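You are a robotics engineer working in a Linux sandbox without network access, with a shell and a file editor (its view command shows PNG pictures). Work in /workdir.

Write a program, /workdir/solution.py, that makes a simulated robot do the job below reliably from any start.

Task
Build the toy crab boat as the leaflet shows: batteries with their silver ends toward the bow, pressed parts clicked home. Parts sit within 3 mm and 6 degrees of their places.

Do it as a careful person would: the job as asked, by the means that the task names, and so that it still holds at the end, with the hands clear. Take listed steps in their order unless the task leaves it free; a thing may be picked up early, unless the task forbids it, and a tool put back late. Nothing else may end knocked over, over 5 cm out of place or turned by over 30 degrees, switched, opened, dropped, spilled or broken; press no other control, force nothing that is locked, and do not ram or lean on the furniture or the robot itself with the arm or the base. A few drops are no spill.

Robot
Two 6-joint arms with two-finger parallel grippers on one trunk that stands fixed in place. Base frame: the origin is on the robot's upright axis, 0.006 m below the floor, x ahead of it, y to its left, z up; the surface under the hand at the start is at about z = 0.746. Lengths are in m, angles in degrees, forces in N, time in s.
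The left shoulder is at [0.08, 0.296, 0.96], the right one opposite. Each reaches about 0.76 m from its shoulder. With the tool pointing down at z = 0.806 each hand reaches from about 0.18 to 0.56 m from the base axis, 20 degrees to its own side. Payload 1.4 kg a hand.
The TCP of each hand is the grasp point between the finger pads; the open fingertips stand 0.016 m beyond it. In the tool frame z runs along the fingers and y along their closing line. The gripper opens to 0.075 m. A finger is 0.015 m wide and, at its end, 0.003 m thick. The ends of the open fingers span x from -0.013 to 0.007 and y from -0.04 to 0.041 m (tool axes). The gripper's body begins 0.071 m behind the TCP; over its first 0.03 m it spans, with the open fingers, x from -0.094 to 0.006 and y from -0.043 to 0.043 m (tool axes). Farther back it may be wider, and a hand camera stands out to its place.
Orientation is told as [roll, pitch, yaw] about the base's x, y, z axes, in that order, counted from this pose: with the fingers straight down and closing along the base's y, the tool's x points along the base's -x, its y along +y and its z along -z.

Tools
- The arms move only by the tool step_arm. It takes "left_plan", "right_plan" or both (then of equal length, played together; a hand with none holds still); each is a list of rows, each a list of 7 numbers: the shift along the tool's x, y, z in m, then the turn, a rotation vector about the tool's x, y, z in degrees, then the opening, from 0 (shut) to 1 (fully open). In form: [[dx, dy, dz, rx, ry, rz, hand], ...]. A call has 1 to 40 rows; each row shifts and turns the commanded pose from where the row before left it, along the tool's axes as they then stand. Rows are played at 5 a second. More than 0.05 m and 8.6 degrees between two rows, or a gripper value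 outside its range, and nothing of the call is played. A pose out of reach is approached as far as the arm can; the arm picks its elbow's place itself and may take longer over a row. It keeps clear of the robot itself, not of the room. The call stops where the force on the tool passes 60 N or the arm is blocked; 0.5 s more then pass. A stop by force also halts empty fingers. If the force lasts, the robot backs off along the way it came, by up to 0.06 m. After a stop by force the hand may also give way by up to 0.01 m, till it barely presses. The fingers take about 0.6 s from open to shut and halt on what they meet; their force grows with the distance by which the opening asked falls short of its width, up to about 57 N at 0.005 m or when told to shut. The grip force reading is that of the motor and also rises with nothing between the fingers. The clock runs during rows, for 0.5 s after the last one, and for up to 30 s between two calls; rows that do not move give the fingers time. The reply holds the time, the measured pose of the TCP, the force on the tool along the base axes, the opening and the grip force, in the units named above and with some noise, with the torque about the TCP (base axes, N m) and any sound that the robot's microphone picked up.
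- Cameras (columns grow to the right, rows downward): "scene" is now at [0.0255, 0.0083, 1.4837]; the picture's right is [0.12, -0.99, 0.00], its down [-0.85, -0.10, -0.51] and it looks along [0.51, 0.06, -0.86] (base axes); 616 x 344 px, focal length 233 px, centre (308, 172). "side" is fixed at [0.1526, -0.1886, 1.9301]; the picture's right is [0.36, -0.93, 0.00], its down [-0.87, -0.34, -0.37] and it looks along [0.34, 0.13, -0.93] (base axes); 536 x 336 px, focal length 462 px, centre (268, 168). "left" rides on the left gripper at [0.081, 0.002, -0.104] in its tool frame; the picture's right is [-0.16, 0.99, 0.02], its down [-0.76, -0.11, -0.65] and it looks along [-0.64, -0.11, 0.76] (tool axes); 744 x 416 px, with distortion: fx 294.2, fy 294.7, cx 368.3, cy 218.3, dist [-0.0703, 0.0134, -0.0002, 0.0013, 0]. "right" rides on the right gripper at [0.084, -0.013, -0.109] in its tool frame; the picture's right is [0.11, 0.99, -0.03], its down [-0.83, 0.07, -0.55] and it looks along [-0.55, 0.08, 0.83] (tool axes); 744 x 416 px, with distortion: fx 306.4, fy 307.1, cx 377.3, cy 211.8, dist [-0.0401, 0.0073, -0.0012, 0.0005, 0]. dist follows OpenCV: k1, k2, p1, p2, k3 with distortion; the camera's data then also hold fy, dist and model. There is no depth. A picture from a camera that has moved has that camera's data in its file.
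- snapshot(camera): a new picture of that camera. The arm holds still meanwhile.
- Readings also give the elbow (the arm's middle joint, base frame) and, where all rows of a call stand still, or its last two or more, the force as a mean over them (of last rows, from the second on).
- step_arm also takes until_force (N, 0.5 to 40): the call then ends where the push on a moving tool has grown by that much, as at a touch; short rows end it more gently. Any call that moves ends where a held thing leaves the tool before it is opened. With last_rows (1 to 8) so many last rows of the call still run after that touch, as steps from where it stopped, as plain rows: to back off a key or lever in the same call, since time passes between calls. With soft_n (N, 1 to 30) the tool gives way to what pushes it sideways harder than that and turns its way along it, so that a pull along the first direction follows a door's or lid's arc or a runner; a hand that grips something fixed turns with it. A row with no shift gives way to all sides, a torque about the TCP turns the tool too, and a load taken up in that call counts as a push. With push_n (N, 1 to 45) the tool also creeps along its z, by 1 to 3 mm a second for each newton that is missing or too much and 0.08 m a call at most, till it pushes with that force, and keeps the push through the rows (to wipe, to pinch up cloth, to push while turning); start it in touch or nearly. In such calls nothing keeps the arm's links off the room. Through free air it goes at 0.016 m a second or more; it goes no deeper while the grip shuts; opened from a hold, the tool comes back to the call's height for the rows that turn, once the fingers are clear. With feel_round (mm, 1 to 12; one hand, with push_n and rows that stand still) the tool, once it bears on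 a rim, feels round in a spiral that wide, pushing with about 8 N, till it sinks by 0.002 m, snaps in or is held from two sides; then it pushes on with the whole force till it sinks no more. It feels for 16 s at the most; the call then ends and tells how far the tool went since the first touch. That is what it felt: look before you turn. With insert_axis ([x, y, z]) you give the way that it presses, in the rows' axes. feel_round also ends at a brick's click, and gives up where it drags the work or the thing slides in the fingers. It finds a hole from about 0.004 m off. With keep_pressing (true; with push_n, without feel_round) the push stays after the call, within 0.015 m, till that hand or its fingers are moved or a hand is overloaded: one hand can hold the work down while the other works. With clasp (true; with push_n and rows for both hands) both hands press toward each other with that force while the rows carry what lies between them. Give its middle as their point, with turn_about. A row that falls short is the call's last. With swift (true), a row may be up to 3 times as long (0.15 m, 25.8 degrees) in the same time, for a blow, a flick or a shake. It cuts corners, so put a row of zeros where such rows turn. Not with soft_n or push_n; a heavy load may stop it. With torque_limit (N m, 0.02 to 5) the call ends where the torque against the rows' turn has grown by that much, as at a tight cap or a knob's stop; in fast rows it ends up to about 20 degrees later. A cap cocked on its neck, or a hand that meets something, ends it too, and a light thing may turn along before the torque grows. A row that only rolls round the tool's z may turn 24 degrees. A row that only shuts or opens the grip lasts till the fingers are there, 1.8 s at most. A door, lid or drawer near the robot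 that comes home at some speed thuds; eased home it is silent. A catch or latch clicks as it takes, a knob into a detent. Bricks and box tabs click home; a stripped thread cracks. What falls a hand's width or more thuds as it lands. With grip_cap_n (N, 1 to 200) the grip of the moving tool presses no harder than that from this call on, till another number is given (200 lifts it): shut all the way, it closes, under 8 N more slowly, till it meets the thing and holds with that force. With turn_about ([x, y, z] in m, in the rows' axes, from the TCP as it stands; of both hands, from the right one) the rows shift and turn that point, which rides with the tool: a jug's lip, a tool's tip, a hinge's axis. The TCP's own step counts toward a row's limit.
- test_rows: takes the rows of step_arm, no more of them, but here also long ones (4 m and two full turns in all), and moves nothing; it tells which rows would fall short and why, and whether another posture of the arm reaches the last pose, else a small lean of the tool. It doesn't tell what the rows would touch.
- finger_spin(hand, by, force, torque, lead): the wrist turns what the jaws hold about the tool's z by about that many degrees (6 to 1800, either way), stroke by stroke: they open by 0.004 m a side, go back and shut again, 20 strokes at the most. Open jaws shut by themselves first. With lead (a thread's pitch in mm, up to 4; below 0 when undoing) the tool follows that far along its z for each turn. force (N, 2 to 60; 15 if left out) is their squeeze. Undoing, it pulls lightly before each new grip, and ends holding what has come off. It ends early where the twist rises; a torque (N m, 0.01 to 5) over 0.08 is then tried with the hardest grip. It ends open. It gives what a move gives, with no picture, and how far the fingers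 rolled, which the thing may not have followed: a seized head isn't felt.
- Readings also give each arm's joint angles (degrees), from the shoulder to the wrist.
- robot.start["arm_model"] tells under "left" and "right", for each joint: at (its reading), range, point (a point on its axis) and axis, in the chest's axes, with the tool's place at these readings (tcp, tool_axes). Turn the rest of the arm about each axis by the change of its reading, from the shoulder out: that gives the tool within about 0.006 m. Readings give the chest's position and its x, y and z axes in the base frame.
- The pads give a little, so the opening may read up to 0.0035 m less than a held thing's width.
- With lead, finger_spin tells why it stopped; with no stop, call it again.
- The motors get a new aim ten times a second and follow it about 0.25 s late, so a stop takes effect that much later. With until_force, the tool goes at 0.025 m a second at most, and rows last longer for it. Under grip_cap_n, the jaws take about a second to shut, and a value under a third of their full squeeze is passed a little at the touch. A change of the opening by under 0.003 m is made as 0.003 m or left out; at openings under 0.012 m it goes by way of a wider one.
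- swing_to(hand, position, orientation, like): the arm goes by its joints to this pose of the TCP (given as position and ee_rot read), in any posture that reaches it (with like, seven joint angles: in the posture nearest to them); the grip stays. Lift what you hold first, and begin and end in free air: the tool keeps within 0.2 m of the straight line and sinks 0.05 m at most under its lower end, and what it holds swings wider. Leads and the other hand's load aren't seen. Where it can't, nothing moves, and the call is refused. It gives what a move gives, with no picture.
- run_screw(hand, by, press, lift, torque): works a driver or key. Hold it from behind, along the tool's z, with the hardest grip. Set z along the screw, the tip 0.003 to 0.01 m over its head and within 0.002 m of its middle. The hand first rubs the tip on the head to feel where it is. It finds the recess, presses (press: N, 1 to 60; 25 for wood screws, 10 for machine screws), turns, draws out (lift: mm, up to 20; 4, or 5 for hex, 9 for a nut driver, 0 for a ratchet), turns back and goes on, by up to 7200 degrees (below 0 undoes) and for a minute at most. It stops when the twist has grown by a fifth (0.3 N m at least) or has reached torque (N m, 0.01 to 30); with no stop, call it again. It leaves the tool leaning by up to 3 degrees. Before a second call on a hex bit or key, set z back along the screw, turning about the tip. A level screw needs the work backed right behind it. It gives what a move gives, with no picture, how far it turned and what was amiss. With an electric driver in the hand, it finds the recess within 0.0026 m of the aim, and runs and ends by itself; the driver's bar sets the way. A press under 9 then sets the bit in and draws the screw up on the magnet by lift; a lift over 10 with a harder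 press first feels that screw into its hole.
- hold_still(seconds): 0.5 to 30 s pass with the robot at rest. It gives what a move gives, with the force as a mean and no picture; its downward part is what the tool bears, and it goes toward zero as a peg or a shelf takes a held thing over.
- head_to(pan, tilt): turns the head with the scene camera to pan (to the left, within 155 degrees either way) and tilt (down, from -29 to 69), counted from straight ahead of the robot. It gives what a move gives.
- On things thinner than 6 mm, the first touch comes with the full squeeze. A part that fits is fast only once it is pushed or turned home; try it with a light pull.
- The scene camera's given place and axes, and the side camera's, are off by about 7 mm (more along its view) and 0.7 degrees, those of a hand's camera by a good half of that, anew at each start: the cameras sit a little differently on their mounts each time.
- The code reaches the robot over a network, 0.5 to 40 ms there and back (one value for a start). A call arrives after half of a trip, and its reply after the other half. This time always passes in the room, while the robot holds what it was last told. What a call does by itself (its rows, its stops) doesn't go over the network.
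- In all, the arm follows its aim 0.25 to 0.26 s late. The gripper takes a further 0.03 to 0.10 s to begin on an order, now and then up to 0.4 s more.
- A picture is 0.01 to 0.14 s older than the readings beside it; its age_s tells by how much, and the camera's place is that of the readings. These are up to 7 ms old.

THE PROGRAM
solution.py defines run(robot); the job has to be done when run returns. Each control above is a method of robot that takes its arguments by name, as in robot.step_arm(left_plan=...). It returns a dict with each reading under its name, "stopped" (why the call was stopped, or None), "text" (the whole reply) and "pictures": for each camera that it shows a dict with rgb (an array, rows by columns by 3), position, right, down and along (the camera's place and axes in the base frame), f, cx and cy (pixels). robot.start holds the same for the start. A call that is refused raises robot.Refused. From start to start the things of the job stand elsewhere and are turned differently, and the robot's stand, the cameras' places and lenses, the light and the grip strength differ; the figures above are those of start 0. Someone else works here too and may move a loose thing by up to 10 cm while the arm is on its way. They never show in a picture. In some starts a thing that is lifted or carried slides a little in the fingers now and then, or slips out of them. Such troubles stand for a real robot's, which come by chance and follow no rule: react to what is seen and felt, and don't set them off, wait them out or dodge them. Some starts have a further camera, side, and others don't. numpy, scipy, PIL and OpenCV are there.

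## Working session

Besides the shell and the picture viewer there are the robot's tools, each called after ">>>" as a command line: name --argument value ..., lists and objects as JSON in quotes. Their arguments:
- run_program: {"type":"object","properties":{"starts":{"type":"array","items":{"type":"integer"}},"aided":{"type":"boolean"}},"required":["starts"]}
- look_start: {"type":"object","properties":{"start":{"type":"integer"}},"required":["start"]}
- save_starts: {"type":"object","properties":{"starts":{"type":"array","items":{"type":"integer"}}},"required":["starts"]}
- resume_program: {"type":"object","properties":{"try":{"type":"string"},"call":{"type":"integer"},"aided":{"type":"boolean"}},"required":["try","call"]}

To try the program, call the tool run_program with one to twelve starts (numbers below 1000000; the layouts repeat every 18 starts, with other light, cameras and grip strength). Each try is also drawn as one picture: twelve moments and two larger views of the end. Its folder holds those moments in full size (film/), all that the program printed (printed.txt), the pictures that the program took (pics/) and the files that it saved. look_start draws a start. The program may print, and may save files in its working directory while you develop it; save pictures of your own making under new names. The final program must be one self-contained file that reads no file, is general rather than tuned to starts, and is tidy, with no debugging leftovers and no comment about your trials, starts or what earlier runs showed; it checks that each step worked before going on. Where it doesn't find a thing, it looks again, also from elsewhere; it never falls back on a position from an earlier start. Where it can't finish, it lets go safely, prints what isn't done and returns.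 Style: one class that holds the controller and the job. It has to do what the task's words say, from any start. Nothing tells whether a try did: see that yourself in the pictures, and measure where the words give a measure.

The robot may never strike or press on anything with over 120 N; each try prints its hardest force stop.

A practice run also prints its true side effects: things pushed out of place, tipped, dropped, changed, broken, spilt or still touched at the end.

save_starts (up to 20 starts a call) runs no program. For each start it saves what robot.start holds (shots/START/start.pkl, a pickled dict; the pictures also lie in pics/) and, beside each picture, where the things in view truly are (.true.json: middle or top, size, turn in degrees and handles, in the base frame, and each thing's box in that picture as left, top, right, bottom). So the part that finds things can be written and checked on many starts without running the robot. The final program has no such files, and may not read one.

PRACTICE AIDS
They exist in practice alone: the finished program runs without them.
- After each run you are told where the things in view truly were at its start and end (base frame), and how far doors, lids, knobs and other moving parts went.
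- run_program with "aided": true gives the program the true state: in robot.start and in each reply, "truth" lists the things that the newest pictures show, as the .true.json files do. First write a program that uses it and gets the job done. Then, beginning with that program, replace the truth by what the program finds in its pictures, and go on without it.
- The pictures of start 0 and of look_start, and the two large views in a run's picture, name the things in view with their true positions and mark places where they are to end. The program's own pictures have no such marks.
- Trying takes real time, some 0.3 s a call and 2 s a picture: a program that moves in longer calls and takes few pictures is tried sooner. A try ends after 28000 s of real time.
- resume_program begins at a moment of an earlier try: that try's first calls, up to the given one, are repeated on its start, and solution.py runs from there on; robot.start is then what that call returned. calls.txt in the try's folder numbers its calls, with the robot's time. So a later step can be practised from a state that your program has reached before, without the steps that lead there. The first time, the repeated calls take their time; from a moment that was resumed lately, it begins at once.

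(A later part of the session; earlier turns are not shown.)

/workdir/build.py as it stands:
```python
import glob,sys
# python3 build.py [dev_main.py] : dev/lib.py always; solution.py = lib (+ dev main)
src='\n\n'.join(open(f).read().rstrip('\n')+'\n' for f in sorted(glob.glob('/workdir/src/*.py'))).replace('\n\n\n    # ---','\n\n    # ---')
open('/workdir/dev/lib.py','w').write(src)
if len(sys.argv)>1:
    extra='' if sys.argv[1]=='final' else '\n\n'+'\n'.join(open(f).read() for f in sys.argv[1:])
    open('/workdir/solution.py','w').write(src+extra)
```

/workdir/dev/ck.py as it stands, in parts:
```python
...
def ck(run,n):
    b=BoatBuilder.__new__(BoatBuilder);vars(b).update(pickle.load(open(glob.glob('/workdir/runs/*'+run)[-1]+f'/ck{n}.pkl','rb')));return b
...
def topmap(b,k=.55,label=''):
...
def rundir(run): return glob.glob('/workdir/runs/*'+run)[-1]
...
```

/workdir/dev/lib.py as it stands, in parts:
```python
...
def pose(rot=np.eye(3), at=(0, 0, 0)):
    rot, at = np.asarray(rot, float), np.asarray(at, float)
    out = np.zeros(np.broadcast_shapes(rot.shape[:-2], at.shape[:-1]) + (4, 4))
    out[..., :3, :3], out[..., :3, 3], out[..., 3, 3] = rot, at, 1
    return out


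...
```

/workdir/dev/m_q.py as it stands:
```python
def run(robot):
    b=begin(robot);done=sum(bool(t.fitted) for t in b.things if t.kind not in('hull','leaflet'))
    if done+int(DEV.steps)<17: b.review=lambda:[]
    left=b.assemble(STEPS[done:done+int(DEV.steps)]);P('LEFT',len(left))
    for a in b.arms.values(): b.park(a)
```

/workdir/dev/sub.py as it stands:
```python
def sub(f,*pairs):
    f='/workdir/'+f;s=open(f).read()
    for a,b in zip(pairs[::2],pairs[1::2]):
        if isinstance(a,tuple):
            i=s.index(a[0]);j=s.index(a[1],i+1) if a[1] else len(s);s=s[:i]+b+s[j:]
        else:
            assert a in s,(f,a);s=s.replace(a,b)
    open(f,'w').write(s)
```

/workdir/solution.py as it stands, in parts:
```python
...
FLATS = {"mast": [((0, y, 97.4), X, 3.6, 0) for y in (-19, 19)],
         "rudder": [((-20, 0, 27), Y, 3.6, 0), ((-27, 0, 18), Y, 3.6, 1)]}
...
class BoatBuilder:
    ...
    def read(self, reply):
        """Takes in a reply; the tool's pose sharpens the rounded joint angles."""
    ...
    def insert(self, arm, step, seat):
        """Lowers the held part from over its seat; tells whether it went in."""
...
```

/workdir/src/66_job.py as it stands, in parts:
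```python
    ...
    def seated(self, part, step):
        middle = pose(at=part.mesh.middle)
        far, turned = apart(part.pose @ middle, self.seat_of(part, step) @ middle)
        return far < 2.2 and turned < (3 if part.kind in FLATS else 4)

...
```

```bash
cd /workdir && dev/sm 051 | cut -c1-260
```

```text
## 051_start36
 70:explored True 1.036 []
70 ballast: <70L c20 w24> 88:slid True 44 [2.1 1] r21 PF[3] in m[4.8 0.7 3.5 0.2 -7.1 0.2] <161R c18 w56> 178:slid True 44 [2.6 3.9] in m[-0.1 0.1 0.2 0.3 -0.3 0.4] 
209 motor: <209L c14 w24> in !snap PT[12] ok 
269 battery: <269L c17 w14> in !snap PT[12] ok 
308 battery: <308L c12 w14> <328L c16 w14> in !snap PT[18] ok 
392 rudder: <392L c10 w4> 409:slid False 44 [1.9 1.2] 415:slid False 44 [2 0.8] s14 locT <427L c23 w44> <448L c14 w25> <466L c15 w25> <485L c26 w44> <513L c9 w4> in m[0.6 -0.2 -0.2 -0.4 -1.2 1.6] 
555 gather: <555R c7 w14> s14 locT <587R c19 w56> 602:slid False 46 [1.2 2] s14 locT 
614 deck: <614R c8 w48> <631R c11 w51> in !snap PT[12] ok 
669 creel: <669L c19 w31> !thud !(left hand): the held thing left the t 692:NO WAY left [-47.8 33.8 97.5 12.2 -12.4 -14.8] [-47.5 41.4 9 692:LOST s14 s50 locT <709L c26 w40> 727:slid True 43 [2.8 1.5] r24 x r2 in ok 
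786 creel: <786L c12 w40> in ok 
821 drum: <821L c13 w18> in m[-0.2 -0.1 0.3 0.1 -0.2 -0.6] 
857 hatch: <857L c11 w12> 874:slid True 44 [0.1 0.4] r2 in m[-0.2 0.1 0.6 -0.1 0 -0.6] 
892 ring: <892R c15 w36> in m[0.3 -0.9 -0.3 0 0.1 -0.4] 
952 mast: <952L c21 w7> in m[0.2 -0.2 0.3 0.1 0.1 -3.6] 986:swivel m[0.3 -0.2 0.6 -0.1 0.2 -3.5] 1008:swivel m[0.3 -0.2 0.6 0.1 -0.1 -3.4] 1024:swivel m[0.4 -0.1 0.7 0 0.1 -2.7] 
1041 wheelhouse: <1041R c12 w3> r3 in m[-0.4 0.3 -0.3 -0.2 0.1 -0.2] 
1085 roof: <1085R c20 w12> 1109:slid True 46 [0.9 0.9] <1115R c13 w12> 1133:slid True 47 [1.3 0.4] in PF[18] m[0.4 -0.5 2 0.3 0.2 0.4] 1170:tamp !snap PT[40] 1197:boat [-2.8 -2.6 0] ok 
1197 red light: <1197R c24 w13> 1217:boat [3.4 1.3 0] cT[-0.6 0.2 7.7] in !snap PT[18] ok 
1241 green light: <1241L c21 w13> cT[-0.2 0.3 8.4] in PF[18] cT[0.6 -0.3 4.1] !snap PT[24] ok 
1294 stack: <1294R c10 w22> r2 PF[3] in m[0.2 0.6 1 0.7 0.6 -0.3] 
 m[-1.8 -0.1 0.5 0 -0 2.3]
1352 rudder: 
 m[0.1 0.1 0.1 0.1 0.2 -2.7]
1360 mast: 
 1360:LEFT 0 end 1360 2442 2522
## 051_start50
 70:explored True 1.021 []
70 ballast: <70R c12 w55> 87:slid True 44 [1.1 3.7] in m[0.1 0.1 0.3 -0.4 0.2 0.1] 
104 motor: <104L c16 w30> 124:slid True 43 [0.8 0.7] in !snap PT[12] ok 
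159 battery: <159R c16 w14> 164:noappr nopick s14 s50 locT <181L c17 w14> 201:slid True 43 [0.5 0.7] in !snap PT[18] ok 
218 battery: <218L c21 w14> 240:REFUSED swing_to it found no way there; nothing moved 242:slid True 44 [2.1 1.2] in !snap PT[12] ok 
264 rudder: <264L c17 w14> 276:slid True 44 [1.1 7.9] <282L c9 w4> 298:slid False 44 [4.8 3.8] 304:slid False 44 [0.2 1.1] s14 locT <316L c19 w24> <334L c29 w43> <361L c10 w4> r2 PF[3] in m[-0.8 0.3 -0.1 0.4 0.1 0.6] 
398 gather: 
398 deck: <398R c11 w50> in !snap PT[7] ok 
437 creel: <437L c12 w39> r2 in ok 
476 creel: <476L c11 w39> in ok 
512 drum: <512L c15 w18> 529:slid True 43 [2.8 0.4] in m[-0.3 0.5 0.1 -0.2 -0 -0.1] 
542 hatch: <542R c12 w12> 559:slid True 44 [4.6 2.4] 569:slid True 43 [0.2 0.4] in m[0.3 -0.2 0.4 -0 0.3 0.2] 
583 ring: <583R c20 w36> in m[0.3 0.1 -0.3 0.2 0.1 -0.5] 
629 mast: <629L c11 w7> <649R c12 w7> in m[0.1 -0 0.4 0.2 0.3 6.3] 695:swivel m[0.2 0.2 0.4 0.2 0.4 1.8] 
713 wheelhouse: <713R c8 w58> locT <744R c7 w51> 761:slid True 46 [1.9 0.5] <767R c12 w3> r2 in m[-0.3 -0 -0.2 -0.2 0.1 -0.3] 
801 roof: <801L c9 w12> <828R c12 w12> 846:slid True 47 [0.5 0.6] !snap in ok 
859 red light: <859L c27 w13> cF[-1.3 -0.7 8.6] x cT[0.3 0.1 6.8] in !snap PT[7] ok 
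912 green light: <912R c14 w13> <934R c24 w13> cT[-0.5 -0.2 7.1] in !snap PT[7] ok 
972 stack: <972R c9 w22> r2 PF[3] in m[-0.1 -0.5 1.1 0.2 0.2 -0.4] 
 m[-1 -0.2 0.7 0.2 -0.6 0.7]
1014 rudder: 
 m[0.2 0 0.4 0 0.1 4.4]
1022 mast: 1022:swivel m[-0.2 0.1 0.2 -0.2 0.6 2.9] 
 1041:LEFT 0 end 1041 1959 1964
## 051_start51
 70:explored True 0.987 []
70 ballast: <70L c10 w23> <88R c13 w53> 105:slid True 43 [3.1 1.9] in m[0.1 -0.4 0.4 -0.6 -0.2 -0.6] 
131 motor: <131R c12 w24> 150:slid True 42 [4.7 2.8] s14 locT <165L c17 w23> in PF[18] m[0.2 -0.1 0.8 -0 -0.3 -0.3] 211:tamp !snap PT[25] ok 
225 battery: <225L c19 w48> <243L c20 w13> 269:slid True 43 [2.4 0.5] in !snap PT[7] ok 
305 battery: <305L c15 w13> <322R c16 w13> 327:noappr nopick s14 locT <335R c18 w13> !snap in ok 
374 rudder: <374L c10 w4> in m[0.8 -0 -0.2 0.4 -1.3 -0.7] 
408 gather: <408R c11 w21> 
428 deck: <428R c11 w49> in !snap PT[18] ok 
476 creel: <476L c18 w30> 489:slid True 43 [0.6 1.3] <495L c15 w38> r11 in ok 
541 creel: <541R c8 w38> <563L c14 w38> 589:slid True 43 [0.4 1.3] r9 in ok 
633 drum: <633L c20 w17> r4 PF[3] in 674:boat [2.3 3.3 -0] m[0.2 0.4 0 0.1 0.2 -0.1] 
674 hatch: <674L c9 w11> <696R c13 w11> 723:slid True 44 [3.6 2.8] r17 in m[-0 -0 0.4 -0.2 -0.1 -0.8] 
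762 ring: <762R c27 w35> in m[-0.2 0.5 -0.3 -0.2 -0.1 0.4] 
806 mast: <806R c19 w7> 824:slid True 46 [4.5 2.2] in m[-0.1 0.1 0 0 0.1 -3.3] 842:swivel m[-0.1 -0.2 0.6 0.1 0.3 -2.9] 
863 wheelhouse: <863L c8 w55> <883R c12 w3> in m[-0.3 -0.2 -0.4 -0.2 0.4 0.2] 
925 roof: <925R c12 w11> 953:slid True 47 [0.7 0.2] r3 in !snap PT[12] ok 
981 red light: <981R c14 w12> <1004R c25 w12> cT[0.1 0.2 7.4] in !snap PT[18] ok 
1056 green light: <1056L c34 w12> cT[-0.2 0.1 7.2] in !snap PT[12] ok 
1097 stack: <1097R c10 w21> r6 PF[3] in m[-0.5 -0.1 0.9 0.1 0.1 0.4] 
 m[-0.8 -0.2 0.2 0.1 -0.8 -2.3]
1146 rudder: 
 m[0 -0.1 0.2 0.1 -0 -2.9]
1154 mast: 
 1154:LEFT 0 end 1154 2113 2141
```

```bash
cd /workdir && python3 - <<'E'
import cv2,numpy as np
r=lambda s,n:cv2.imread(f'runs/051_start{s}/fit{n}.jpg')
a=np.hstack([r(36,409),r(36,415),r(36,602)]);b=np.hstack([r(50,298),r(50,304),r(50,276)])
cv2.imwrite('dev/v.png',np.vstack([a,b]))
E
for s in "36 392 415" "50 282 304"; do set -- $s; awk -v a=$2 -v b=$3 '$1>=a && $1<=b {print $1,$2,$3,$NF}' runs/051_start$1/plays.txt | tr '\n' ';'; echo; grep "pick rudder" runs/051_start$1/log.txt | cut -c1-150; done
```

```text
393 glide left 19.2;396 glide left 19.2;397 glide left 19.2;398 settle left 19.2;399 settle left 19.2;400 set_fingers left 3.8;401 set_fingers left 3.4;402 glide left 3.4;403 glide left 3.4;405 glide left 3.4;406 glide right 0.0;410 glide left 3.4;411 glide right 0.0;413 glide left 3.4;
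 392  624  626  pick rudder [347.2 453.4  -0.6] up[0. 0. 1.] hd60 left c10 w4 op20 tilt 20>20 to[515.  177.1  24.1]
 427  698  707  pick rudder [418.6  22.5   6.8] up[ 0.1 -1.   0. ] hd-78 left c23 w44 op60 tilt 25>25 to[379.5 145.1   6.9]
 448  744  743  pick rudder [379.6 144.3   6.9] up[ 0.1 -1.   0. ] hd175 left c14 w25 op41 tilt 2>2 to[339.9 218.8   6.9]
 466  778  778  pick rudder [338.6 217.5   6.9] up[ 0.1 -1.   0. ] hd169 left c15 w25 op41 tilt 2>2 to[426.  126.8   6.9]
 485  810  811  pick rudder [425.6 126.1   6.9] up[ 0.1 -1.   0. ] hd100 left c26 w44 op60 tilt 50>40 to[286.6 491.7   0. ]
 513  863  849  pick rudder [287.6 492.4   0. ] up[0. 0. 1.] hd-149 left c9 w4 op20 tilt 0>0 to[515.2 176.3  22.9]
282 glide left 37.3;283 glide left 19.2;286 glide left 19.2;287 settle left 19.2;288 glide left 19.2;289 set_fingers left 3.8;290 set_fingers left 3.3;291 glide left 3.3;292 glide left 3.3;294 glide left 3.3;295 glide right 0.0;299 glide left 3.3;300 glide right 0.0;302 glide left 3.3;
 264  489  485  pick rudder [633.4 103.3  -0.6] up[0. 0. 1.] hd-81 left c17 w14 op30 tilt 36>35 to[447.  440.9   0. ]
 282  521  510  pick rudder [445.2 439.4  -0. ] up[-0. -0.  1.] hd2 left c9 w4 op20 tilt 20>20 to[505.   97.6  24.2]
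 316  587  579  pick rudder [485.8 425.1   6. ] up[0.1 1.  0. ] hd62 left c19 w24 op40 tilt 28>28 to[445.8 143.3   6.8]
 334  626  615  pick rudder [448.2 143.    6.8] up[ 0.1  1.  -0. ] hd-39 left c29 w43 op59 tilt 48>43 to[491.4 454.9   0. ]
 361  671  648  pick rudder [490.5 454.1  -0. ] up[-0.  0.  1.] hd40 left c10 w4 op20 tilt 25>25 to[505.1  96.4  22.4]
```

View /workdir/dev/v.png

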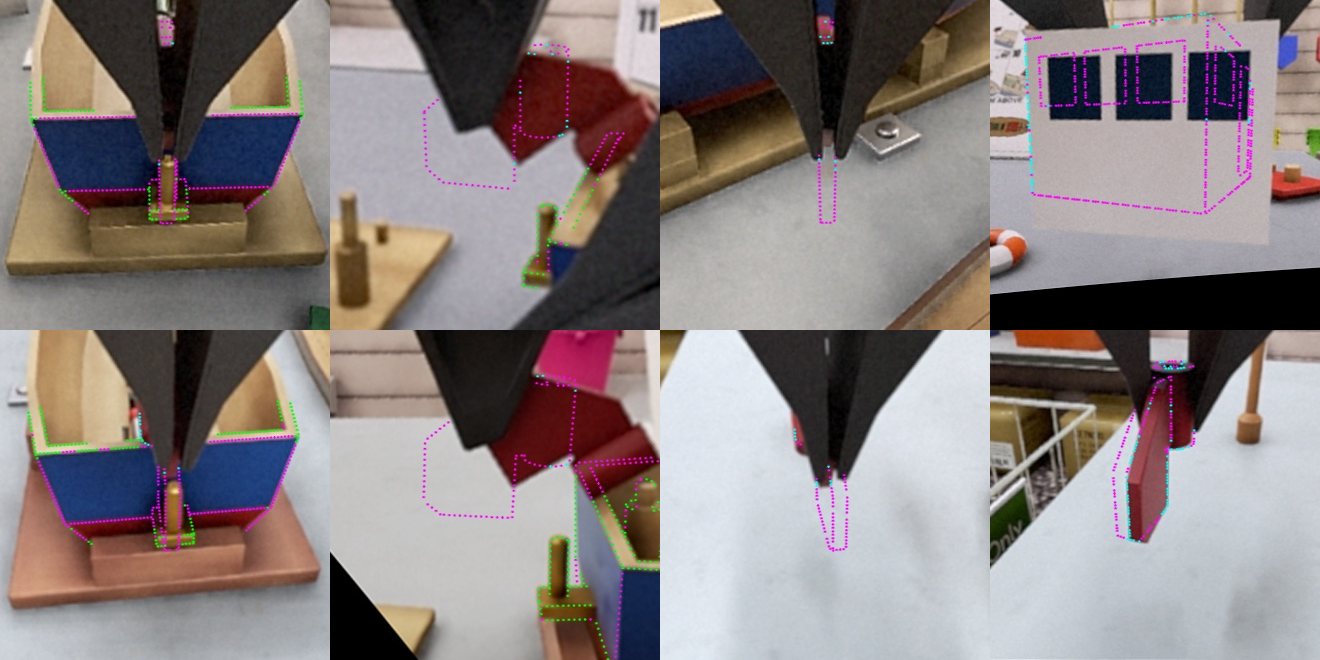

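```bash
cd /workdir && python3 - <<'E'
import sys;sys.path.insert(0,'dev')
from sub import sub
sub('src/66_job.py','return far < 2.2 and turned < (3 if part.kind in FLATS else 4)','return far < 2.2 and turned < 4')
E
python3 build.py final && cat > dev/lint.py <<'E'
import ast,re,collections
src=open('/workdir/solution.py').read();T=ast.parse(src)
loads=collections.Counter(n.id for n in ast.walk(T) if isinstance(n,ast.Name) and isinstance(n.ctx,ast.Load))
attrs=collections.Counter(n.attr for n in ast.walk(T) if isinstance(n,ast.Attribute) and isinstance(n.ctx,ast.Load))
for n in T.body:
    names=[a.asname or a.name for a in n.names] if isinstance(n,(ast.Import,ast.ImportFrom)) else [n.name] if hasattr(n,'name') else [x.id for x in ast.walk(n) if isinstance(x,ast.Name) and isinstance(x.ctx,ast.Store)]
    for x in names:
        if not loads[x]: print('unused top',x)
for f in ast.walk(T):
    if isinstance(f,ast.ClassDef):
        for m in f.body:
            if hasattr(m,'name') and not attrs[m.name]: print('unused method',m.name)
    if isinstance(f,ast.FunctionDef):
        L={n.id for n in ast.walk(f) if isinstance(n,ast.Name) and isinstance(n.ctx,ast.Load)}
        for x in {n.id for n in ast.walk(f) if isinstance(n,ast.Name) and isinstance(n.ctx,ast.Store)}|{a.arg for a in f.args.args}:
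            if x not in L and x!='_': print('unused local',f.name,x)
    if isinstance(f,ast.Call) and getattr(f.func,'id','')=='Record':
        for k in f.keywords:
            if k.arg and not attrs[k.arg]: print('unused field',k.arg)
    if isinstance(f,ast.Attribute) and isinstance(f.ctx,ast.Store) and not attrs[f.attr]: print('unused attr',f.attr)
Ls=src.split('\n');print(len(Ls),'lines;',{w:sum(len(l)>w for l in Ls) for w in (120,125,130)})
print([f.name for f in ast.walk(T) if isinstance(f,ast.FunctionDef) and not ast.get_docstring(f) and f.end_lineno-f.lineno>7])
for i,l in enumerate(Ls):
    if '#' in l and '-----' not in l: print(i,l.strip()[:150])
E
python3 dev/lint.py; head -30 solution.py
```

```text
unused method __init__
unused local posture self
unused local aims_for self
unused local resting_aim self
unused local fits_in self
unused field ends
unused field share
unused field lines
unused attr force
unused attr squeeze
2795 lines; {120: 61, 125: 18, 130: 7}
['triangulate', 'hull_shape', 'deck_shape', 'finger_balls', '__init__']
115 STIFFNESS = np.radians([80, 80, 80, 10, 10, 10])  # N m for a degree
116 MOST_LEAD = (240, 39)  # an arm that falls more millimetres or degrees short of its aim is stopped as blocked
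270 # The faults of an arm's readings, six numbers a row: the joints' offsets, their sag for each N m,
271 # their play, the camera's misplacement on its bracket, and the arm's on the trunk.
531 # Every shape has x toward the bow and z up, as it sits in the finished boat.
745 # Sections of a finger: z, its two ends along x, and its inner and outer face beyond half the opening.
776 # The room's light, and that light as the boat's wood throws it back.
958 # From here on places count from the table: z is 0 on its top, while x and y are about those of the robot.
1281 # Balls are rows of x, y, z and radius.
1394 # Where a part can be held: the point between the pads, the closing line, the width, and a cost.
1395 # A part that swivels on its peg is turned by one of its flats.
2584 # A creel's round back doesn't show how it leans, but it lies this low only with its whole base in the frame.
"""Builds the toy crab boat as its leaflet shows.

Lengths are in millimetres and angles in degrees, except where the robot is spoken to.
A pose is a 4 x 4 matrix; most helpers also take stacks of poses.
"""
import itertools
import re
from types import SimpleNamespace as Record

import cv2
import numpy as np
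from scipy import ndimage, sparse
from scipy.linalg import block_diag
from scipy.sparse.csgraph import connected_components
from scipy.spatial import ConvexHull, cKDTree
from scipy.spatial.transform import Rotation

X, Y, Z = np.eye(3)
AS_IT_IS = np.eye(4)[None]


# ---------------------------------------------------------------- poses

def pose(rot=np.eye(3), at=(0, 0, 0)):
    rot, at = np.asarray(rot, float), np.asarray(at, float)
    out = np.zeros(np.broadcast_shapes(rot.shape[:-2], at.shape[:-1]) + (4, 4))
    out[..., :3, :3], out[..., :3, 3], out[..., 3, 3] = rot, at, 1
    return out
```

```bash
cd /workdir && python3 build.py dev/m_base.py dev/m_q.py
```

```text
(no output)
```

>>> run_program --starts '[47,46,59]' --aided true

```text
start 47: the program crashed; ended at 801 s after 375 calls; force stops 0; side effects: none; picture: runs/052_start47/film.png
truly, at the start (base frame, m): ballast bar middle [0.447, -0.079, 0.752], turned -120.0 degrees; toy creel middle [0.606, -0.711, 0.757], turned 161.0 degrees; toy creel middle [0.615, 0.183, 0.757], turned -12.0 degrees; fish hatch middle [0.404, 0.028, 0.754], turned -40.0 degrees; winch drum middle [0.771, 0.062, 0.755], turned 23.0 degrees; wheelhouse middle [0.456, 0.211, 0.765], turned 102.0 degrees; smoke stack middle [0.222, -0.521, 0.761], turned -68.0 degrees; boat mast middle [0.669, -0.059, 0.808], turned -75.0 degrees; life ring middle [0.257, -0.668, 0.749], turned -117.0 degrees; boat rudder middle [0.52, 0.082, 0.765], turned 83.0 degrees; battery middle [0.462, -0.019, 0.751], turned 160.0 degrees; battery middle [0.735, -0.127, 0.751], turned -103.0 degrees; boat motor middle [0.346, 0.098, 0.753], turned -168.0 degrees; boat deck middle [0.296, -0.298, 0.756], turned -108.0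 degrees; cabin roof middle [0.528, -0.432, 0.756], turned 110.0 degrees; red side light middle [0.26, -0.524, 0.751], turned 85.0 degrees
truly, at the end (base frame, m): ballast bar middle [0.434, -0.364, 0.777], turned -104.0 degrees; toy creel middle [0.606, -0.711, 0.757], turned 161.0 degrees; toy creel middle [0.615, 0.183, 0.757], turned -12.0 degrees; fish hatch middle [0.404, 0.028, 0.754], turned -40.0 degrees; winch drum middle [0.771, 0.062, 0.755], turned 23.0 degrees; wheelhouse middle [0.456, 0.211, 0.765], turned 102.0 degrees; smoke stack middle [0.222, -0.521, 0.761], turned -68.0 degrees; boat mast middle [0.669, -0.059, 0.808], turned -75.0 degrees; life ring middle [0.257, -0.668, 0.749], turned -117.0 degrees; boat rudder middle [0.492, -0.121, 0.786], turned -102.0 degrees; battery middle [0.462, -0.249, 0.78], turned -104.0 degrees; battery middle [0.448, -0.305, 0.78], turned -104.0 degrees; boat motor middle [0.346, 0.098, 0.753], turned -168.0 degrees; boat deck middle [0.296, -0.298, 0.756], turned -108.0 degrees; cabin roof middle [0.528, -0.432, 0.756], turned 110.0 degrees; boat hull middle [0.449, -0.303, 0.791], turned -104.0 degrees
Traceback (most recent call last):
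  File "solution.py", line 2909, in run
    left=b.assemble(STEPS[done:done+int(DEV.steps)]);P('LEFT',len(left))
  File "solution.py", line 2776, in assemble
    self.gather()
    ~~~~~~~~~~~^^
  File "solution.py", line 2834, in g
    c=before and before(s,*a,**k);DEV.depth+=1;r=f(s,*a,**k);DEV.depth-=1
                                                 ~^^^^^^^^^^
  File "solution.py", line 2729, in gather
    self.fetch(part)
    ~~~~~~~~~~^^^^^^
  File "solution.py", line 2707, in fetch
    return (part.sure or self.locate(part)) and self.advance(part, step, False) and (part.sure or self.locate(part))
                         ~~~~~~~~~~~^^^^^^
  File "solution.py", line 2834, in g
    c=before and before(s,*a,**k);DEV.depth+=1;r=f(s,*a,**k);DEV.depth-=1
                                                 ~^^^^^^^^^^
  File "solution.py", line 2055, in locate
    views = self.look_at(spots[unseen] if np.sum(unseen) > 8 else spots, part, 1, 130 + reach / 2, views)
  File "solution.py", line 1999, in look_at
    views.append(self.look(arm))
                 ~~~~~~~~~^^^^^
  File "solution.py", line 1970, in look
    view = self.snapshot(arm)
  File "solution.py", line 1962, in snapshot
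    reply = self.robot.snapshot(camera=arm.hand)
  File "solution.py", line 2807, in f
    if DEV.n>DEV.cap and not any(a.held for a in DEV.b.arms.values()) and sys._getframe(3).f_code.co_name=='look_at': raise Skip
                                                                                                                      ^^^^^^^^^^
<run_path>.Skip

start 46: the program ran to its end; ended at 2364 s after 1236 calls; force stops 0; side effects: none; picture: runs/052_start46/film.png
truly, at the start (base frame, m): ballast bar middle [0.564, 0.084, 0.745], turned 178.0 degrees; toy creel middle [0.493, 0.27, 0.75], turned -150.0 degrees; toy creel middle [0.577, 0.396, 0.75], turned -159.0 degrees; fish hatch middle [0.305, -0.567, 0.747], turned -171.0 degrees; winch drum middle [0.482, 0.389, 0.748], turned -41.0 degrees; wheelhouse middle [0.227, -0.449, 0.759], turned -45.0 degrees; smoke stack middle [0.391, -0.206, 0.755], turned -10.0 degrees; boat mast middle [0.588, 0.22, 0.816], turned -4.0 degrees; life ring middle [0.247, -0.367, 0.742], turned 95.0 degrees; boat rudder middle [0.503, 0.203, 0.759], turned -54.0 degrees; battery middle [0.64, 0.342, 0.749], turned 107.0 degrees; battery middle [0.743, 0.233, 0.744], turned 62.0 degrees; boat motor middle [0.439, 0.193, 0.746], turned 1.0 degrees; boat deck middle [0.318, -0.054, 0.749], turned -104.0 degrees; cabin roof middle [0.352, -0.418, 0.749], turned 120.0 degrees; red side light middle [0.45, -0.51, 0.743], turned -158.0 degrees
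truly, at the end (base frame, m): ballast bar middle [0.505, -0.175, 0.772], turned 80.0 degrees; toy creel middle [0.535, -0.017, 0.835], turned 80.0 degrees; toy creel middle [0.542, 0.025, 0.836], turned 80.0 degrees; fish hatch middle [0.526, -0.06, 0.831], turned -101.0 degrees; winch drum middle [0.518, -0.103, 0.834], turned -101.0 degrees; wheelhouse middle [0.507, -0.165, 0.838], turned -100.0 degrees; smoke stack middle [0.509, -0.15, 0.885], turned 4.0 degrees; boat mast middle [0.497, -0.217, 0.884], turned -98.0 degrees; life ring middle [0.492, -0.246, 0.818], turned 151.0 degrees; boat rudder middle [0.555, 0.098, 0.793], turned -98.0 degrees; battery middle [0.517, -0.108, 0.778], turned -101.0 degrees; battery middle [0.529, -0.046, 0.78], turned -101.0 degrees; boat motor middle [0.541, 0.019, 0.781], turned -101.0 degrees; boat deck middle [0.516, -0.116, 0.826], turned -100.0 degrees; cabin roof middle [0.507, -0.166, 0.866], turned -100.0 degrees; red side light middle [0.522, -0.191, 0.874], turned 63.0 degrees

start 59: the program ran to its end; ended at 2573 s after 1303 calls; force stops 0; side effects: none; picture: runs/052_start59/film.png
truly, at the start (base frame, m): ballast bar middle [0.662, -0.022, 0.743], turned -72.0 degrees; toy creel middle [0.334, 0.213, 0.748], turned 180.0 degrees; toy creel middle [0.717, 0.404, 0.748], turned 33.0 degrees; fish hatch middle [0.348, 0.335, 0.745], turned -9.0 degrees; winch drum middle [0.664, 0.076, 0.746], turned 86.0 degrees; wheelhouse middle [0.705, -0.238, 0.757], turned 174.0 degrees; smoke stack middle [0.459, -0.207, 0.753], turned -3.0 degrees; boat mast middle [0.399, 0.121, 0.805], turned -114.0 degrees; life ring middle [0.407, -0.427, 0.739], turned 153.0 degrees; boat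 rudder middle [0.423, 0.252, 0.757], turned -12.0 degrees; battery middle [0.706, 0.303, 0.742], turned -178.0 degrees; battery middle [0.705, 0.238, 0.742], turned 45.0 degrees; boat motor middle [0.479, 0.17, 0.744], turned -82.0 degrees; boat deck middle [0.361, -0.121, 0.747], turned -89.0 degrees; cabin roof middle [0.462, -0.606, 0.746], turned 141.0 degrees; red side light middle [0.505, -0.426, 0.741], turned -130.0 degrees
truly, at the end (base frame, m): ballast bar middle [0.555, -0.195, 0.77], turned -87.0 degrees; toy creel middle [0.548, -0.03, 0.828], turned 92.0 degrees; toy creel middle [0.545, 0.013, 0.828], turned -88.0 degrees; fish hatch middle [0.549, -0.075, 0.825], turned 92.0 degrees; winch drum middle [0.551, -0.119, 0.83], turned 93.0 degrees; wheelhouse middle [0.554, -0.183, 0.836], turned -87.0 degrees; smoke stack middle [0.553, -0.166, 0.883], turned 23.0 degrees; boat mast middle [0.557, -0.234, 0.885], turned -85.0 degrees; life ring middle [0.558, -0.266, 0.819], turned -67.0 degrees; boat rudder middle [0.542, 0.086, 0.781], turned -89.0 degrees; battery middle [0.549, -0.062, 0.774], turned -86.0 degrees; battery middle [0.552, -0.127, 0.774], turned -87.0 degrees; boat motor middle [0.546, 0.004, 0.772], turned -87.0 degrees; boat deck middle [0.552, -0.133, 0.822], turned -87.0 degrees; cabin roof middle [0.554, -0.183, 0.865], turned -87.0 degrees; red side light middle [0.575, -0.203, 0.873], turned -168.0 degrees
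```

```bash
cd /workdir && dev/sm 052 | sed 's/ [0-9]*:slid True 4[0-9] \[[0-3][. ][^]]*\]//g' | cut -c1-330
```

```text
## 052_start46
 70:explored True 1.065 []
70 ballast: <70L c14 w57> <95R c13 w57> 100:noappr nopick s14 s50 locT <117R c19 w57> 134:boat [-20.1 1.7 0.3] in m[0.5 0.4 -0.2 -0 0.1 -0.1] 
172 motor: <172L c20 w32> !snap in ok 
240 battery: <240L c11 w52> locT <275L c19 w14> in !snap PT[3] ok 
309 battery: <309L c29 w14> in !snap PT[7] 351:boat [1.5 2.6 -0.2] ok 
351 rudder: <351L c12 w4> 366:NOFIT s14 locT <384L c23 w45> 405:slid True 2 [6.7 2.7] <411L c16 w25> <430L c26 w45> <457L c11 w4> r3 PF[3] in m[1.8 -0.1 -0.9 -0 -1.7 0.3] 
532 gather: 
532 deck: <532R c9 w50> in !snap PT[12] 573:boat [0 0 0.] ok 
573 creel: <573L c16 w41> r3 in 617:boat [0.8 3.5 -0.2] ok 
617 creel: <617L c8 w41> <646R c14 w41> in ok 
685 drum: <685L c14 w19> in m[-0.2 -0.4 0.2 0.2 -0.1 -0.2] 
724 hatch: <724R c11 w12> in m[-0.4 0.1 0.6 -0.3 0 -0] 
773 ring: <773R c13 w37> in m[-0.2 -0.9 -0.3 0.2 0 -0] 
805 mast: <805L c20 w8> r2 PF[3] in 845:boat [-2.5 -2.7 0.2] m[0.3 0.1 0.2 0 0.1 19.5] 845:swivel m[0 0.3 0 -0.1 -0.4 3.2] 
866 wheelhouse: <866R c12 w4> PF[3] in m[-0.1 -0.1 0.3 0.2 0.1 -0.1] 
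898 roof: <898R c11 w12> in !snap PT[18] 944:boat [1.2 3.4 0] ok 
944 red light: <944R c31 w13> 962:LOST !right hand out of reach, approached as nopick s14 locT <973R c31 w13> !(right hand): the held thing left the  993:LOST nopick s14 s50 s140 s14 locT <1021R c6 w18> s14 locT <1053L c22 w13> cT[0.3 -0.4 8.2] in !snap PT[18] ok 
1105 green light: <1105L c23 w13> cT[-0.3 -0 8.4] in !snap PT[18] ok 
1154 stack: <1154R c9 w23> PF[3] in m[-0.5 0.5 1.1 0.3 -0 0.1] 
 m[-1.9 -0.1 0.9 -0.3 0.1 5.2]
1203 rudder: 1203:swivel m[-0.5 0.5 0.5 0.9 -1.2 2.9] 
 m[0.6 0.1 0.2 -0.2 -0.4 2.2]
1234 mast: 
 1234:LEFT 0 end 1234 2353 2448
## 052_start47
 70:explored True 0.950 ['drum', 'motor', 'red light']
70 ballast: <70R c11 w22> r3 in m[0.1 -0.4 0.4 -0.2 -0.6 -0.5] 
106 motor: s50 s140 s120 s120 143:SKIPPED 
143 battery: <143R c13 w13> in !snap PT[7] ok 
184 battery: 184:RAKE battery right c-7 [-69 12.] [724.1 -139.6 6.4] up[0 0 1 187:noappr s14 locT <193R c26 w14> s14 locT <217R c13 w13> in !snap PT[12] ok 
262 rudder: <262L c8 w3> <283R c9 w3> r5 in m[0.5 -0 -0.3 0.3 -1 1.9] 
326 gather: s14 s50 s140 s14 s120 s14 end 367 780 746
## 052_start59
 70:explored True 1.073 []
70 ballast: 70:RAKE ballast right c-0 [-0 -70.] [660.7 -41.7 0.3] up[-0 0 1 s14 locT <93R c13 w59> s14 locT <122R c11 w25> in m[0.4 -0.6 0.1 -0.5 -0.4 -0.6] 
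157 motor: <157L c20 w25> r20 in PF[18] m[0.2 -0.4 1.1 -0.1 -0.5 0] 227:tamp !snap PT[33] ok 
251 battery: <251L c22 w15> <272R c28 w15> in !snap PT[12] ok 
326 battery: <326L c33 w52> 352:slid True 2 [4.2 0.1] <358R c22 w15> in !snap PT[3] ok 
407 rudder: <407L c11 w4> in m[0.4 0.1 -0.1 0.3 -1.1 -1.3] 
457 gather: <457R c7 w18> 474:slid True 2 [4.1 5.1] s14 locT <488L c23 w19> <516R c14 w54> 
542 deck: <542R c11 w53> in !snap PT[7] ok 
583 creel: <583R c17 w41> !right hand out of reach, approached as 587:NO WAY right [75.8 68.3 46.5 56.4 -28.5 104.5] [75.9 69.1 46 587:noappr nopick <587R c19 w41> !right hand out of reach, approached as 590:NO WAY right [75.7 68.4 46.7 56.4 -28.4 104.5] [75.9 69.1 46 590:noappr nopick <590L c8 w41> <610R c15 w41> 615:noappr nop
668 creel: <668L c25 w41> in ok 
713 drum: <713R c17 w19> in m[-0.1 -0.5 0 -0.1 0 0.1] 
757 hatch: <757L c15 w12> !(left hand): the held thing left the t 780:NO WAY left [-8.8 5.2 141.8 -9.1 24.9 33.9] [-37.9 60.1 47 3 780:LOST s14 locT <786L c16 w12> in m[0.7 0.2 0.6 -0.3 -0.3 -0.3] 
825 ring: <825R c13 w38> in m[0.6 0.7 -0.5 -0.3 -0.2 -0.2] 
861 mast: <861R c12 w7> in m[-0.1 -0.3 0.5 0 0.3 9] 901:swivel m[-0.1 0.1 0.4 0 0.2 2] 
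919 wheelhouse: <919R c11 w4> PF[3] in m[-0.3 0.1 0 0.1 -0.1 0.3] 
958 roof: <958R c11 w12> in !snap PT[7] ok 
1010 red light: <1010R c27 w14> 1028:LOST nopick s14 locT <1037R c24 w14> !thud !(right hand): the held thing left the  1058:NO WAY right [-0.2 16.8 102.8 15.7 -39.1 96] [19.4 28.8 98.1 1058:LOST s14 s50 locT <1073R c14 w14> 1102:slid True 40 [10.2 8.1] 1111:slid True 20 [15.9 0.8] 1111:NOFIT 1117:slid True 16 [15.5 3.8] s14 loc
1167 green light: <1167R c23 w14> !right hand out of reach, approached as 1168:REFUSED swing_to it found no way there; nothing moved 1169:NO WAY right [72.9 41.7 99.1 27.3 -27.5 106.3] [72.7 43.6 98 1169:noappr nopick <1169R c25 w14> !right hand out of reach, approached as 1170:REFUSED swing_to it found no way there; nothing mov
1243 stack: <1243R c10 w23> in m[0.4 0.5 0.9 0.4 -0.2 -0.5] 
 m[-0.3 -0.2 0.6 0.4 -1.3 -1.7]
1289 rudder: 
 m[-0.4 0.5 -0 0.4 0.1 2.3]
1297 mast: 
 1297:LEFT 0 end 1297 2565 2655
```

```bash
cd /workdir && grep -h -A3 "pick .* light" runs/05[0-2]_*/log.txt | grep -v refit | grep "pick " | wc -l; for d in runs/05[0-2]_*; do grep -v "refit\|settle" $d/log.txt | grep -A2 "pick .* light" | grep "pick \|picked\|LOST" | sed 's/\[[^]]*\]//; s/up\[[^]]*\] hd[-0-9]*//; s/to\[.*//; s/ light//; s/left/L/; s/right/R/; s/picked//; s/pick//' | awk '{$2="";$3="";printf "%s|",$0}' | tr -s ' '; echo; done | cut -c1-700; awk '$1>=955 && $1<=993 && ($2=="set_fingers" || $2=="glide") {print $1,$2,$NF}' runs/052_start46/plays.txt | tr '\n' ';';  awk '$1>=1022 && $1<=1058 && ($2=="set_fingers" || $2=="glide") {print $1,$2,$NF}' runs/052_start59/plays.txt | tr '\n' ';'; grep -n "def light_shape" -A6 src/35_shapes.py; grep "out of reach" runs/052_start59/log.txt | cut -c1-250 | head -3
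```

```text
37
321 red R c21 w12 op28 tilt 22>22|337 True op 11.6 53.1|346 wheelhouse R c21 w48 op64 tilt 35>35|1262 red R c15 w12 op28 tilt 7>7|1279 True op 11.6 53.2|1289 red L c26 w12 op28 tilt 37>55|1300 True op 11.6 53.0|1327 green L c32 w12 op22 tilt 37>55|1344 LOST|1347 False op 35.9 0.1|1353 green L c30 w12 op28 tilt 36>55|1371 True op 11.1 30.9|
391 red R c9 w19 S op37 tilt 50>50|401 True op 17.5 38.9|890 red R c29 w14 op20 tilt 35>55|903 True op 12.9 32.0|960 green R c6 w18 S op28 tilt 27>27|968 True op 17.5 38.6|985 green R c25 w14 op24 tilt 41>49|1005 True op 12.9 32.2|
854 red R c33 w12 op22 tilt 27>65|872 True op 11.5 40.3|908 green R c15 w12 op28 tilt 5>4|916 True op 11.5 31.8|925 green R c28 w12 op28 tilt 32>60|940 True op 11.5 52.1|
555 green R c7 w14 S op24 tilt 49>49|570 True op 13.0 36.3|1197 red R c24 w13 op29 tilt 36>55|1210 True op 12.8 31.6|1241 green L c21 w13 op29 tilt 36>55|1255 True op 12.5 31.2|
859 red L c27 w13 op29 tilt 32>60|873 True op 12.6 29.4|912 green R c14 w13 op29 tilt 3>3|925 True op 12.8 30.6|934 green R c24 w13 op29 tilt 37>55|945 True op 12.7 36.0|
981 red R c14 w12 op28 tilt 3>3|995 True op 11.8 31.5|1004 red R c25 w12 op28 tilt 37>55|1022 True op 12.0 34.4|1056 green L c34 w12 op28 tilt 17>75|1066 True op 12.0 29.5|
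944 red R c31 w13 op29 tilt 49>42|962 LOST|973 red R c31 w13 op29 tilt 49>42|993 LOST|1021 red R c6 w18 S op36 tilt 45>45|1032 True op 17.4 38.4|1053 red L c22 w13 op29 tilt 23>64|1063 True op 13.5 50.8|1105 green L c23 w13 op29 tilt 26>63|1119 True op 13.5 50.8|

457 green R c7 w18 S op28 tilt 49>49|471 True op 18.5 39.1|1010 red R c27 w14 op30 tilt 49>43|1028 LOST|1031 False op 37.1 0.2|1037 red R c24 w14 op30 tilt 34>55|1055 True op 13.4 37.6|1073 red R c14 w14 op30 tilt 20>20|1084 True op 13.0 51.0|1129 red R c14 w14 op30 tilt 20>20|1138 True op 12.9 50.7|1167 green R c23 w14 op30 tilt 30>60|1169 green R c25 w14 op30 tilt 30>60|1171 green R c27 w14 op30 tilt 30>60|1173 green R c29 w14 op30 tilt 30>60|1175 green R c13 w14 op30 tilt 2>3|1185 True op 13.0 51.1|1194 green R c23 w14 op30 tilt 42>50|1213 True op 12.3 33.5|
955 glide 29.7;961 set_fingers 1.2;962 set_fingers 0.0;965 set_fingers 18.0;966 set_fingers 36.9;967 glide 36.9;968 glide 0.0;971 glide 0.0;974 glide 29.1;977 glide 29.1;978 glide 29.1;984 glide 29.1;990 set_fingers 12.3;993 set_fingers 0.0;1027 set_fingers 14.0;1028 set_fingers 0.0;1029 set_fingers 19.0;1030 set_fingers 37.0;1031 glide 37.1;1032 glide 0.0;1035 glide 0.0;1038 glide 30.0;1041 glide 30.0;1042 glide 30.1;1053 set_fingers 14.0;1054 set_fingers 13.4;1055 glide 13.4;1058 glide 0.0;138:def light_shape(paint):
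139-    radius, glass, base = 6.6, 6.3, 3.9
140-    return [rod("black", radius, 0, base), lathe(paint, [(glass, base), (glass, 13.6), (2.8, 16.5)])]
141-
142-
143-def stack_shape():
144-    radius, bore, top = 10.8, 6.4, 34.8
 585 1136 1124      ! right hand out of reach, approached as far as the arm can: row 3 (row 3: the arm would meet the robot's body; short by 0.008 m and 1.0 degrees)
 588 1138 1131      ! right hand out of reach, approached as far as the arm can: row 1 (row 1: the arm would meet the robot's body; short by 0.009 m and 1.0 degrees)
1168 2240 2252      ! right hand out of reach, approached as far as the arm can: row 30 (row 30: the arm would meet the robot's body; short by 0.02 m and 2.0 degrees)
```

```bash
cd /workdir && cat src/63_survey.py
```

```text
    # ------------------------------------------------------------ the survey

    def survey(self):
        """Pictures of the table from many postures of both arms."""
        views, self.things, self.trunk.pose = [], [], np.eye(4)
        for arm in self.arms.values():
            self.swing(arm, mirrored(arm.hand, PARKED))
            self.set_fingers(arm, 0)
        for arm in self.arms.values():
            for posture in mirrored(arm.hand, SURVEY):
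                self.play(arm, [posture] * 4)
                views.append(self.snapshot(arm))
            self.play(arm, [mirrored(arm.hand, PARKED)])
        return views

    def calibrate(self, views):
        """Finds the faults of both arms and the true poses of the pictures; gives the places of the marks in them."""
        own = [[view for view in views if view.hand == hand] for hand in self.arms]
        joints, aims = (np.array([[vars(view.arms[view.hand])[key] for view in some] for some in own]) for key in ("joints", "aim"))
        mounts = [nudge(six_of(inverse(tool_pose(arm_root(hand), read)) @ [view.pose for view in some]).mean(0))
                  for hand, read, some in zip(self.arms, joints, own)]

        def predict(faults):
            return np.vstack([tool_pose(arm_root(hand) @ nudge(fault[4]), true_joints(read, lean_of(read, aim), fault))
                              @ mount @ nudge(fault[3])
                              for hand, fault, read, aim, mount in zip(self.arms, faults.reshape(2, -1, 6), joints, aims, mounts)])

        marks = [find_marks(view, mask) for some in own for mask in [finger_mask(some)] for view in some]
        faults, cameras, marks = bundle_adjust(track_marks(views, marks), predict)
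        for arm, fault, mount in zip(self.arms.values(), faults, mounts):
            for state in [arm] + [view.arms[arm.hand] for view in views]:
                state.faults, state.root, state.mount = fault, arm_root(arm.hand) @ nudge(fault[4]), mount @ nudge(fault[3])
        for view, camera in zip(views, cameras):
            view.pose, view.slack = camera, np.diag(np.repeat([0.2, 0.0006], 3) ** 2)
            view.robot = [body for state in view.arms.values() for body in self.bodies_of(state, state.hand == view.hand)]
        return marks

    def level_by(self, plane, views):
        """Counts all places from a plane."""
        back = inverse(plane)
        for one in views + [body for view in views for body in view.robot] + self.scene() + [self.trunk]:
            one.pose = back @ one.pose
        for arm in self.arms.values():
            arm.root = back @ arm.root

    def find_table(self, views, marks):
        """Finds the table's height, colour and outline, and the leaflet that stands on it."""
        plane = plane_pose(marks[(abs(marks - (520, -50, 750)) < (230, 520, 45)).all(1)], 0.04)
        self.level_by(plane, views)
        for arm in self.arms.values():
            own = [view for view in views if view.hand == arm.hand]
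            arm.white = table_white(own)
            arm.odds = paint_odds(arm.white)
            for view in own:
                view.white, view.odds = arm.white, arm.odds
        self.top = find_table_top(views)
        self.things = list(filter(None, [find_leaflet(carry(inverse(plane), marks), self.rng)]))

    def find_big_things(self, views):
        """Finds the hull on its slipway, the deck and the rack, and by them the kit's size; tells whether it did."""
        self.scale = 1.0
        for kinds, stretch in ((["hull on slipway", "hull", "slipway"], 0.06), (["deck"] * 2, 0.02), (["rack"] * 2, 1e-6)):
            thing, scene = new_thing(kinds[0], self.scale), self.scene()
            for view in views:
                index_colours(view, self.top, scene)
            spots = open_spots(views, self.top, scene, self.top.min(0), (800, self.top[:, 1].max()), 12)
            found = find_thing(views, thing, spots, scene, thing.rests[:1], self.rng, stretch=stretch)
            if not found:
                return thing.kind == "rack"
            self.scale *= found.grown
            self.things += [new_thing(kind, self.scale, found.pose) for kind in kinds[1:]]
        feet = [carry(thing.pose, oblong(160, 60, 0)) for thing in self.things if thing.kind in BIG]
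        self.level_by(plane_pose(np.vstack(feet), 0.5), views)
        return True

    def find_parts(self, views):
        """Finds the small parts, first as they mostly lie and then in any way; those that don't show have no pose."""
        scene = self.scene()
        parts = [new_thing(kind, self.scale) for kind in DESIGNS for step in STEPS if step.kind == kind != "deck"]
        self.things += parts
        for view in views:
            index_colours(view, self.top, scene)
        spots = open_spots(views, self.top, scene, self.top.min(0), (850, self.top[:, 1].max()), 4)
        for thorough, part in itertools.product((False, True), parts):
            rests = part.rests if thorough else part.rests[:DESIGNS[part.kind].usual]
            found = part.pose is None and find_thing(views, part, spots, self.scene(), rests, self.rng, 8 + 16 * thorough)
            if found and (thorough or found.score > 0.45):
                part.pose, part.sure = found.pose, found.score > 0.45
                for view in views:
                    covered = silhouette(view, [part])
                    view.code[covered], view.grain[covered] = 3 * len(SHADES), 0
                filled = np.vstack([surface_points(part.mesh, 600)[0] * (share, share, 1) for share in (1, 0.6, 0.2)])
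                spots = spots[cKDTree(carry(part.pose, filled) * (1, 1, 0.3)).query(spots)[0] > 6]
        feet = [corners[corners[:, 2].argmin()] for part in parts if part.sure for corners in [carry(part.pose, part.mesh.corners)]]
        feet += [carry(thing.pose, oblong(160, 60, 0))[::2] for thing in self.things if thing.kind in BIG]
        self.level_by(plane_pose(np.vstack(feet), 0.45), views)
```

```bash
cd /workdir && awk '$1>=106 && $1<=143 || $1>=326' runs/052_start47/log.txt | grep -v refit | cut -c1-120 | head -24; cat > dev/t43.py <<'E'
from ck import *
b=ck('052_start47',70)
for t in b.things:
    if t.kind!='leaflet': print(t.kind,t.sure,None if t.pose is None else t.pose[:3,3],end='; ')
im=topmap(b,.6);f=cv2.imread(rundir('052_start47')+'/pics/000_scene.png')
cv2.imwrite('/workdir/dev/v.png',np.hstack([im,cv2.resize(f,(967,540))]))
E
cd dev; python3 t43.py
```

```text
 106  187  221  misfit [ 0.1 -0.4  0.4 -0.2 -0.6 -0.5] 
 106  187  221 ===== ballast True
 106  187  221 ===== motor
 111  202  233   search 50 1 None
 120  225  253   search 140 4 None
 129  244  272   search 120 7 None
 138  270  293   search 120 7 0.36
 143  289  305    SKIPPED
 143  289  305   ===== motor True
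 143  289  305   ===== battery
 143  289  306    pick battery [452.3 -27.1   7. ] up[ 0. -0.  1.] hd159 right c13 w13 op29 tilt 9>11 to[ 450.4 -260.3  
 326  658  651    misfit [ 0.5 -0.  -0.3  0.3 -1.   1.9] 
 326  658  651   ===== rudder True
 326  658  651   ===== gather
 334  687  671      search 14 2 None
 337  695  678     search 50 3 None
 346  715  695     search 140 6 0.40
 352  738  711      search 14 2 None
 361  760  732     search 120 7 0.35
 367  780  746      search 14 2 None
hull True [ 433.3 -319.     0.4]; slipway True [ 433.3 -319.     0.4]; deck True [ 282.2 -304.2   -0.4]; rack True [571.   15.6   1.2]; roof True [ 511.9 -441.1    0.2]; wheelhouse True [451.1 202.9  -0.6]; creel True [ 586.4 -720.5    0.1]; creel True [608.7 172.5   0.4]; hatch True [395.7  20.3  -0.1]; ballast True [436.7 -86.8   1. ]; battery True [452.3 -27.1   7. ]; battery True [ 724.1 -139.6    6.4]; ring True [ 238.  -672.9    0.4]; rudder True [514.4  86.9   0. ]; stack True [ 205.7 -525.4    0.6]; drum False None; motor False None; mast True [658.8 -71.    0.2]; red light False [ 243.3 -528.7   -0.2]; green light True [ 332.8 -652.8   -0.2]; 
```

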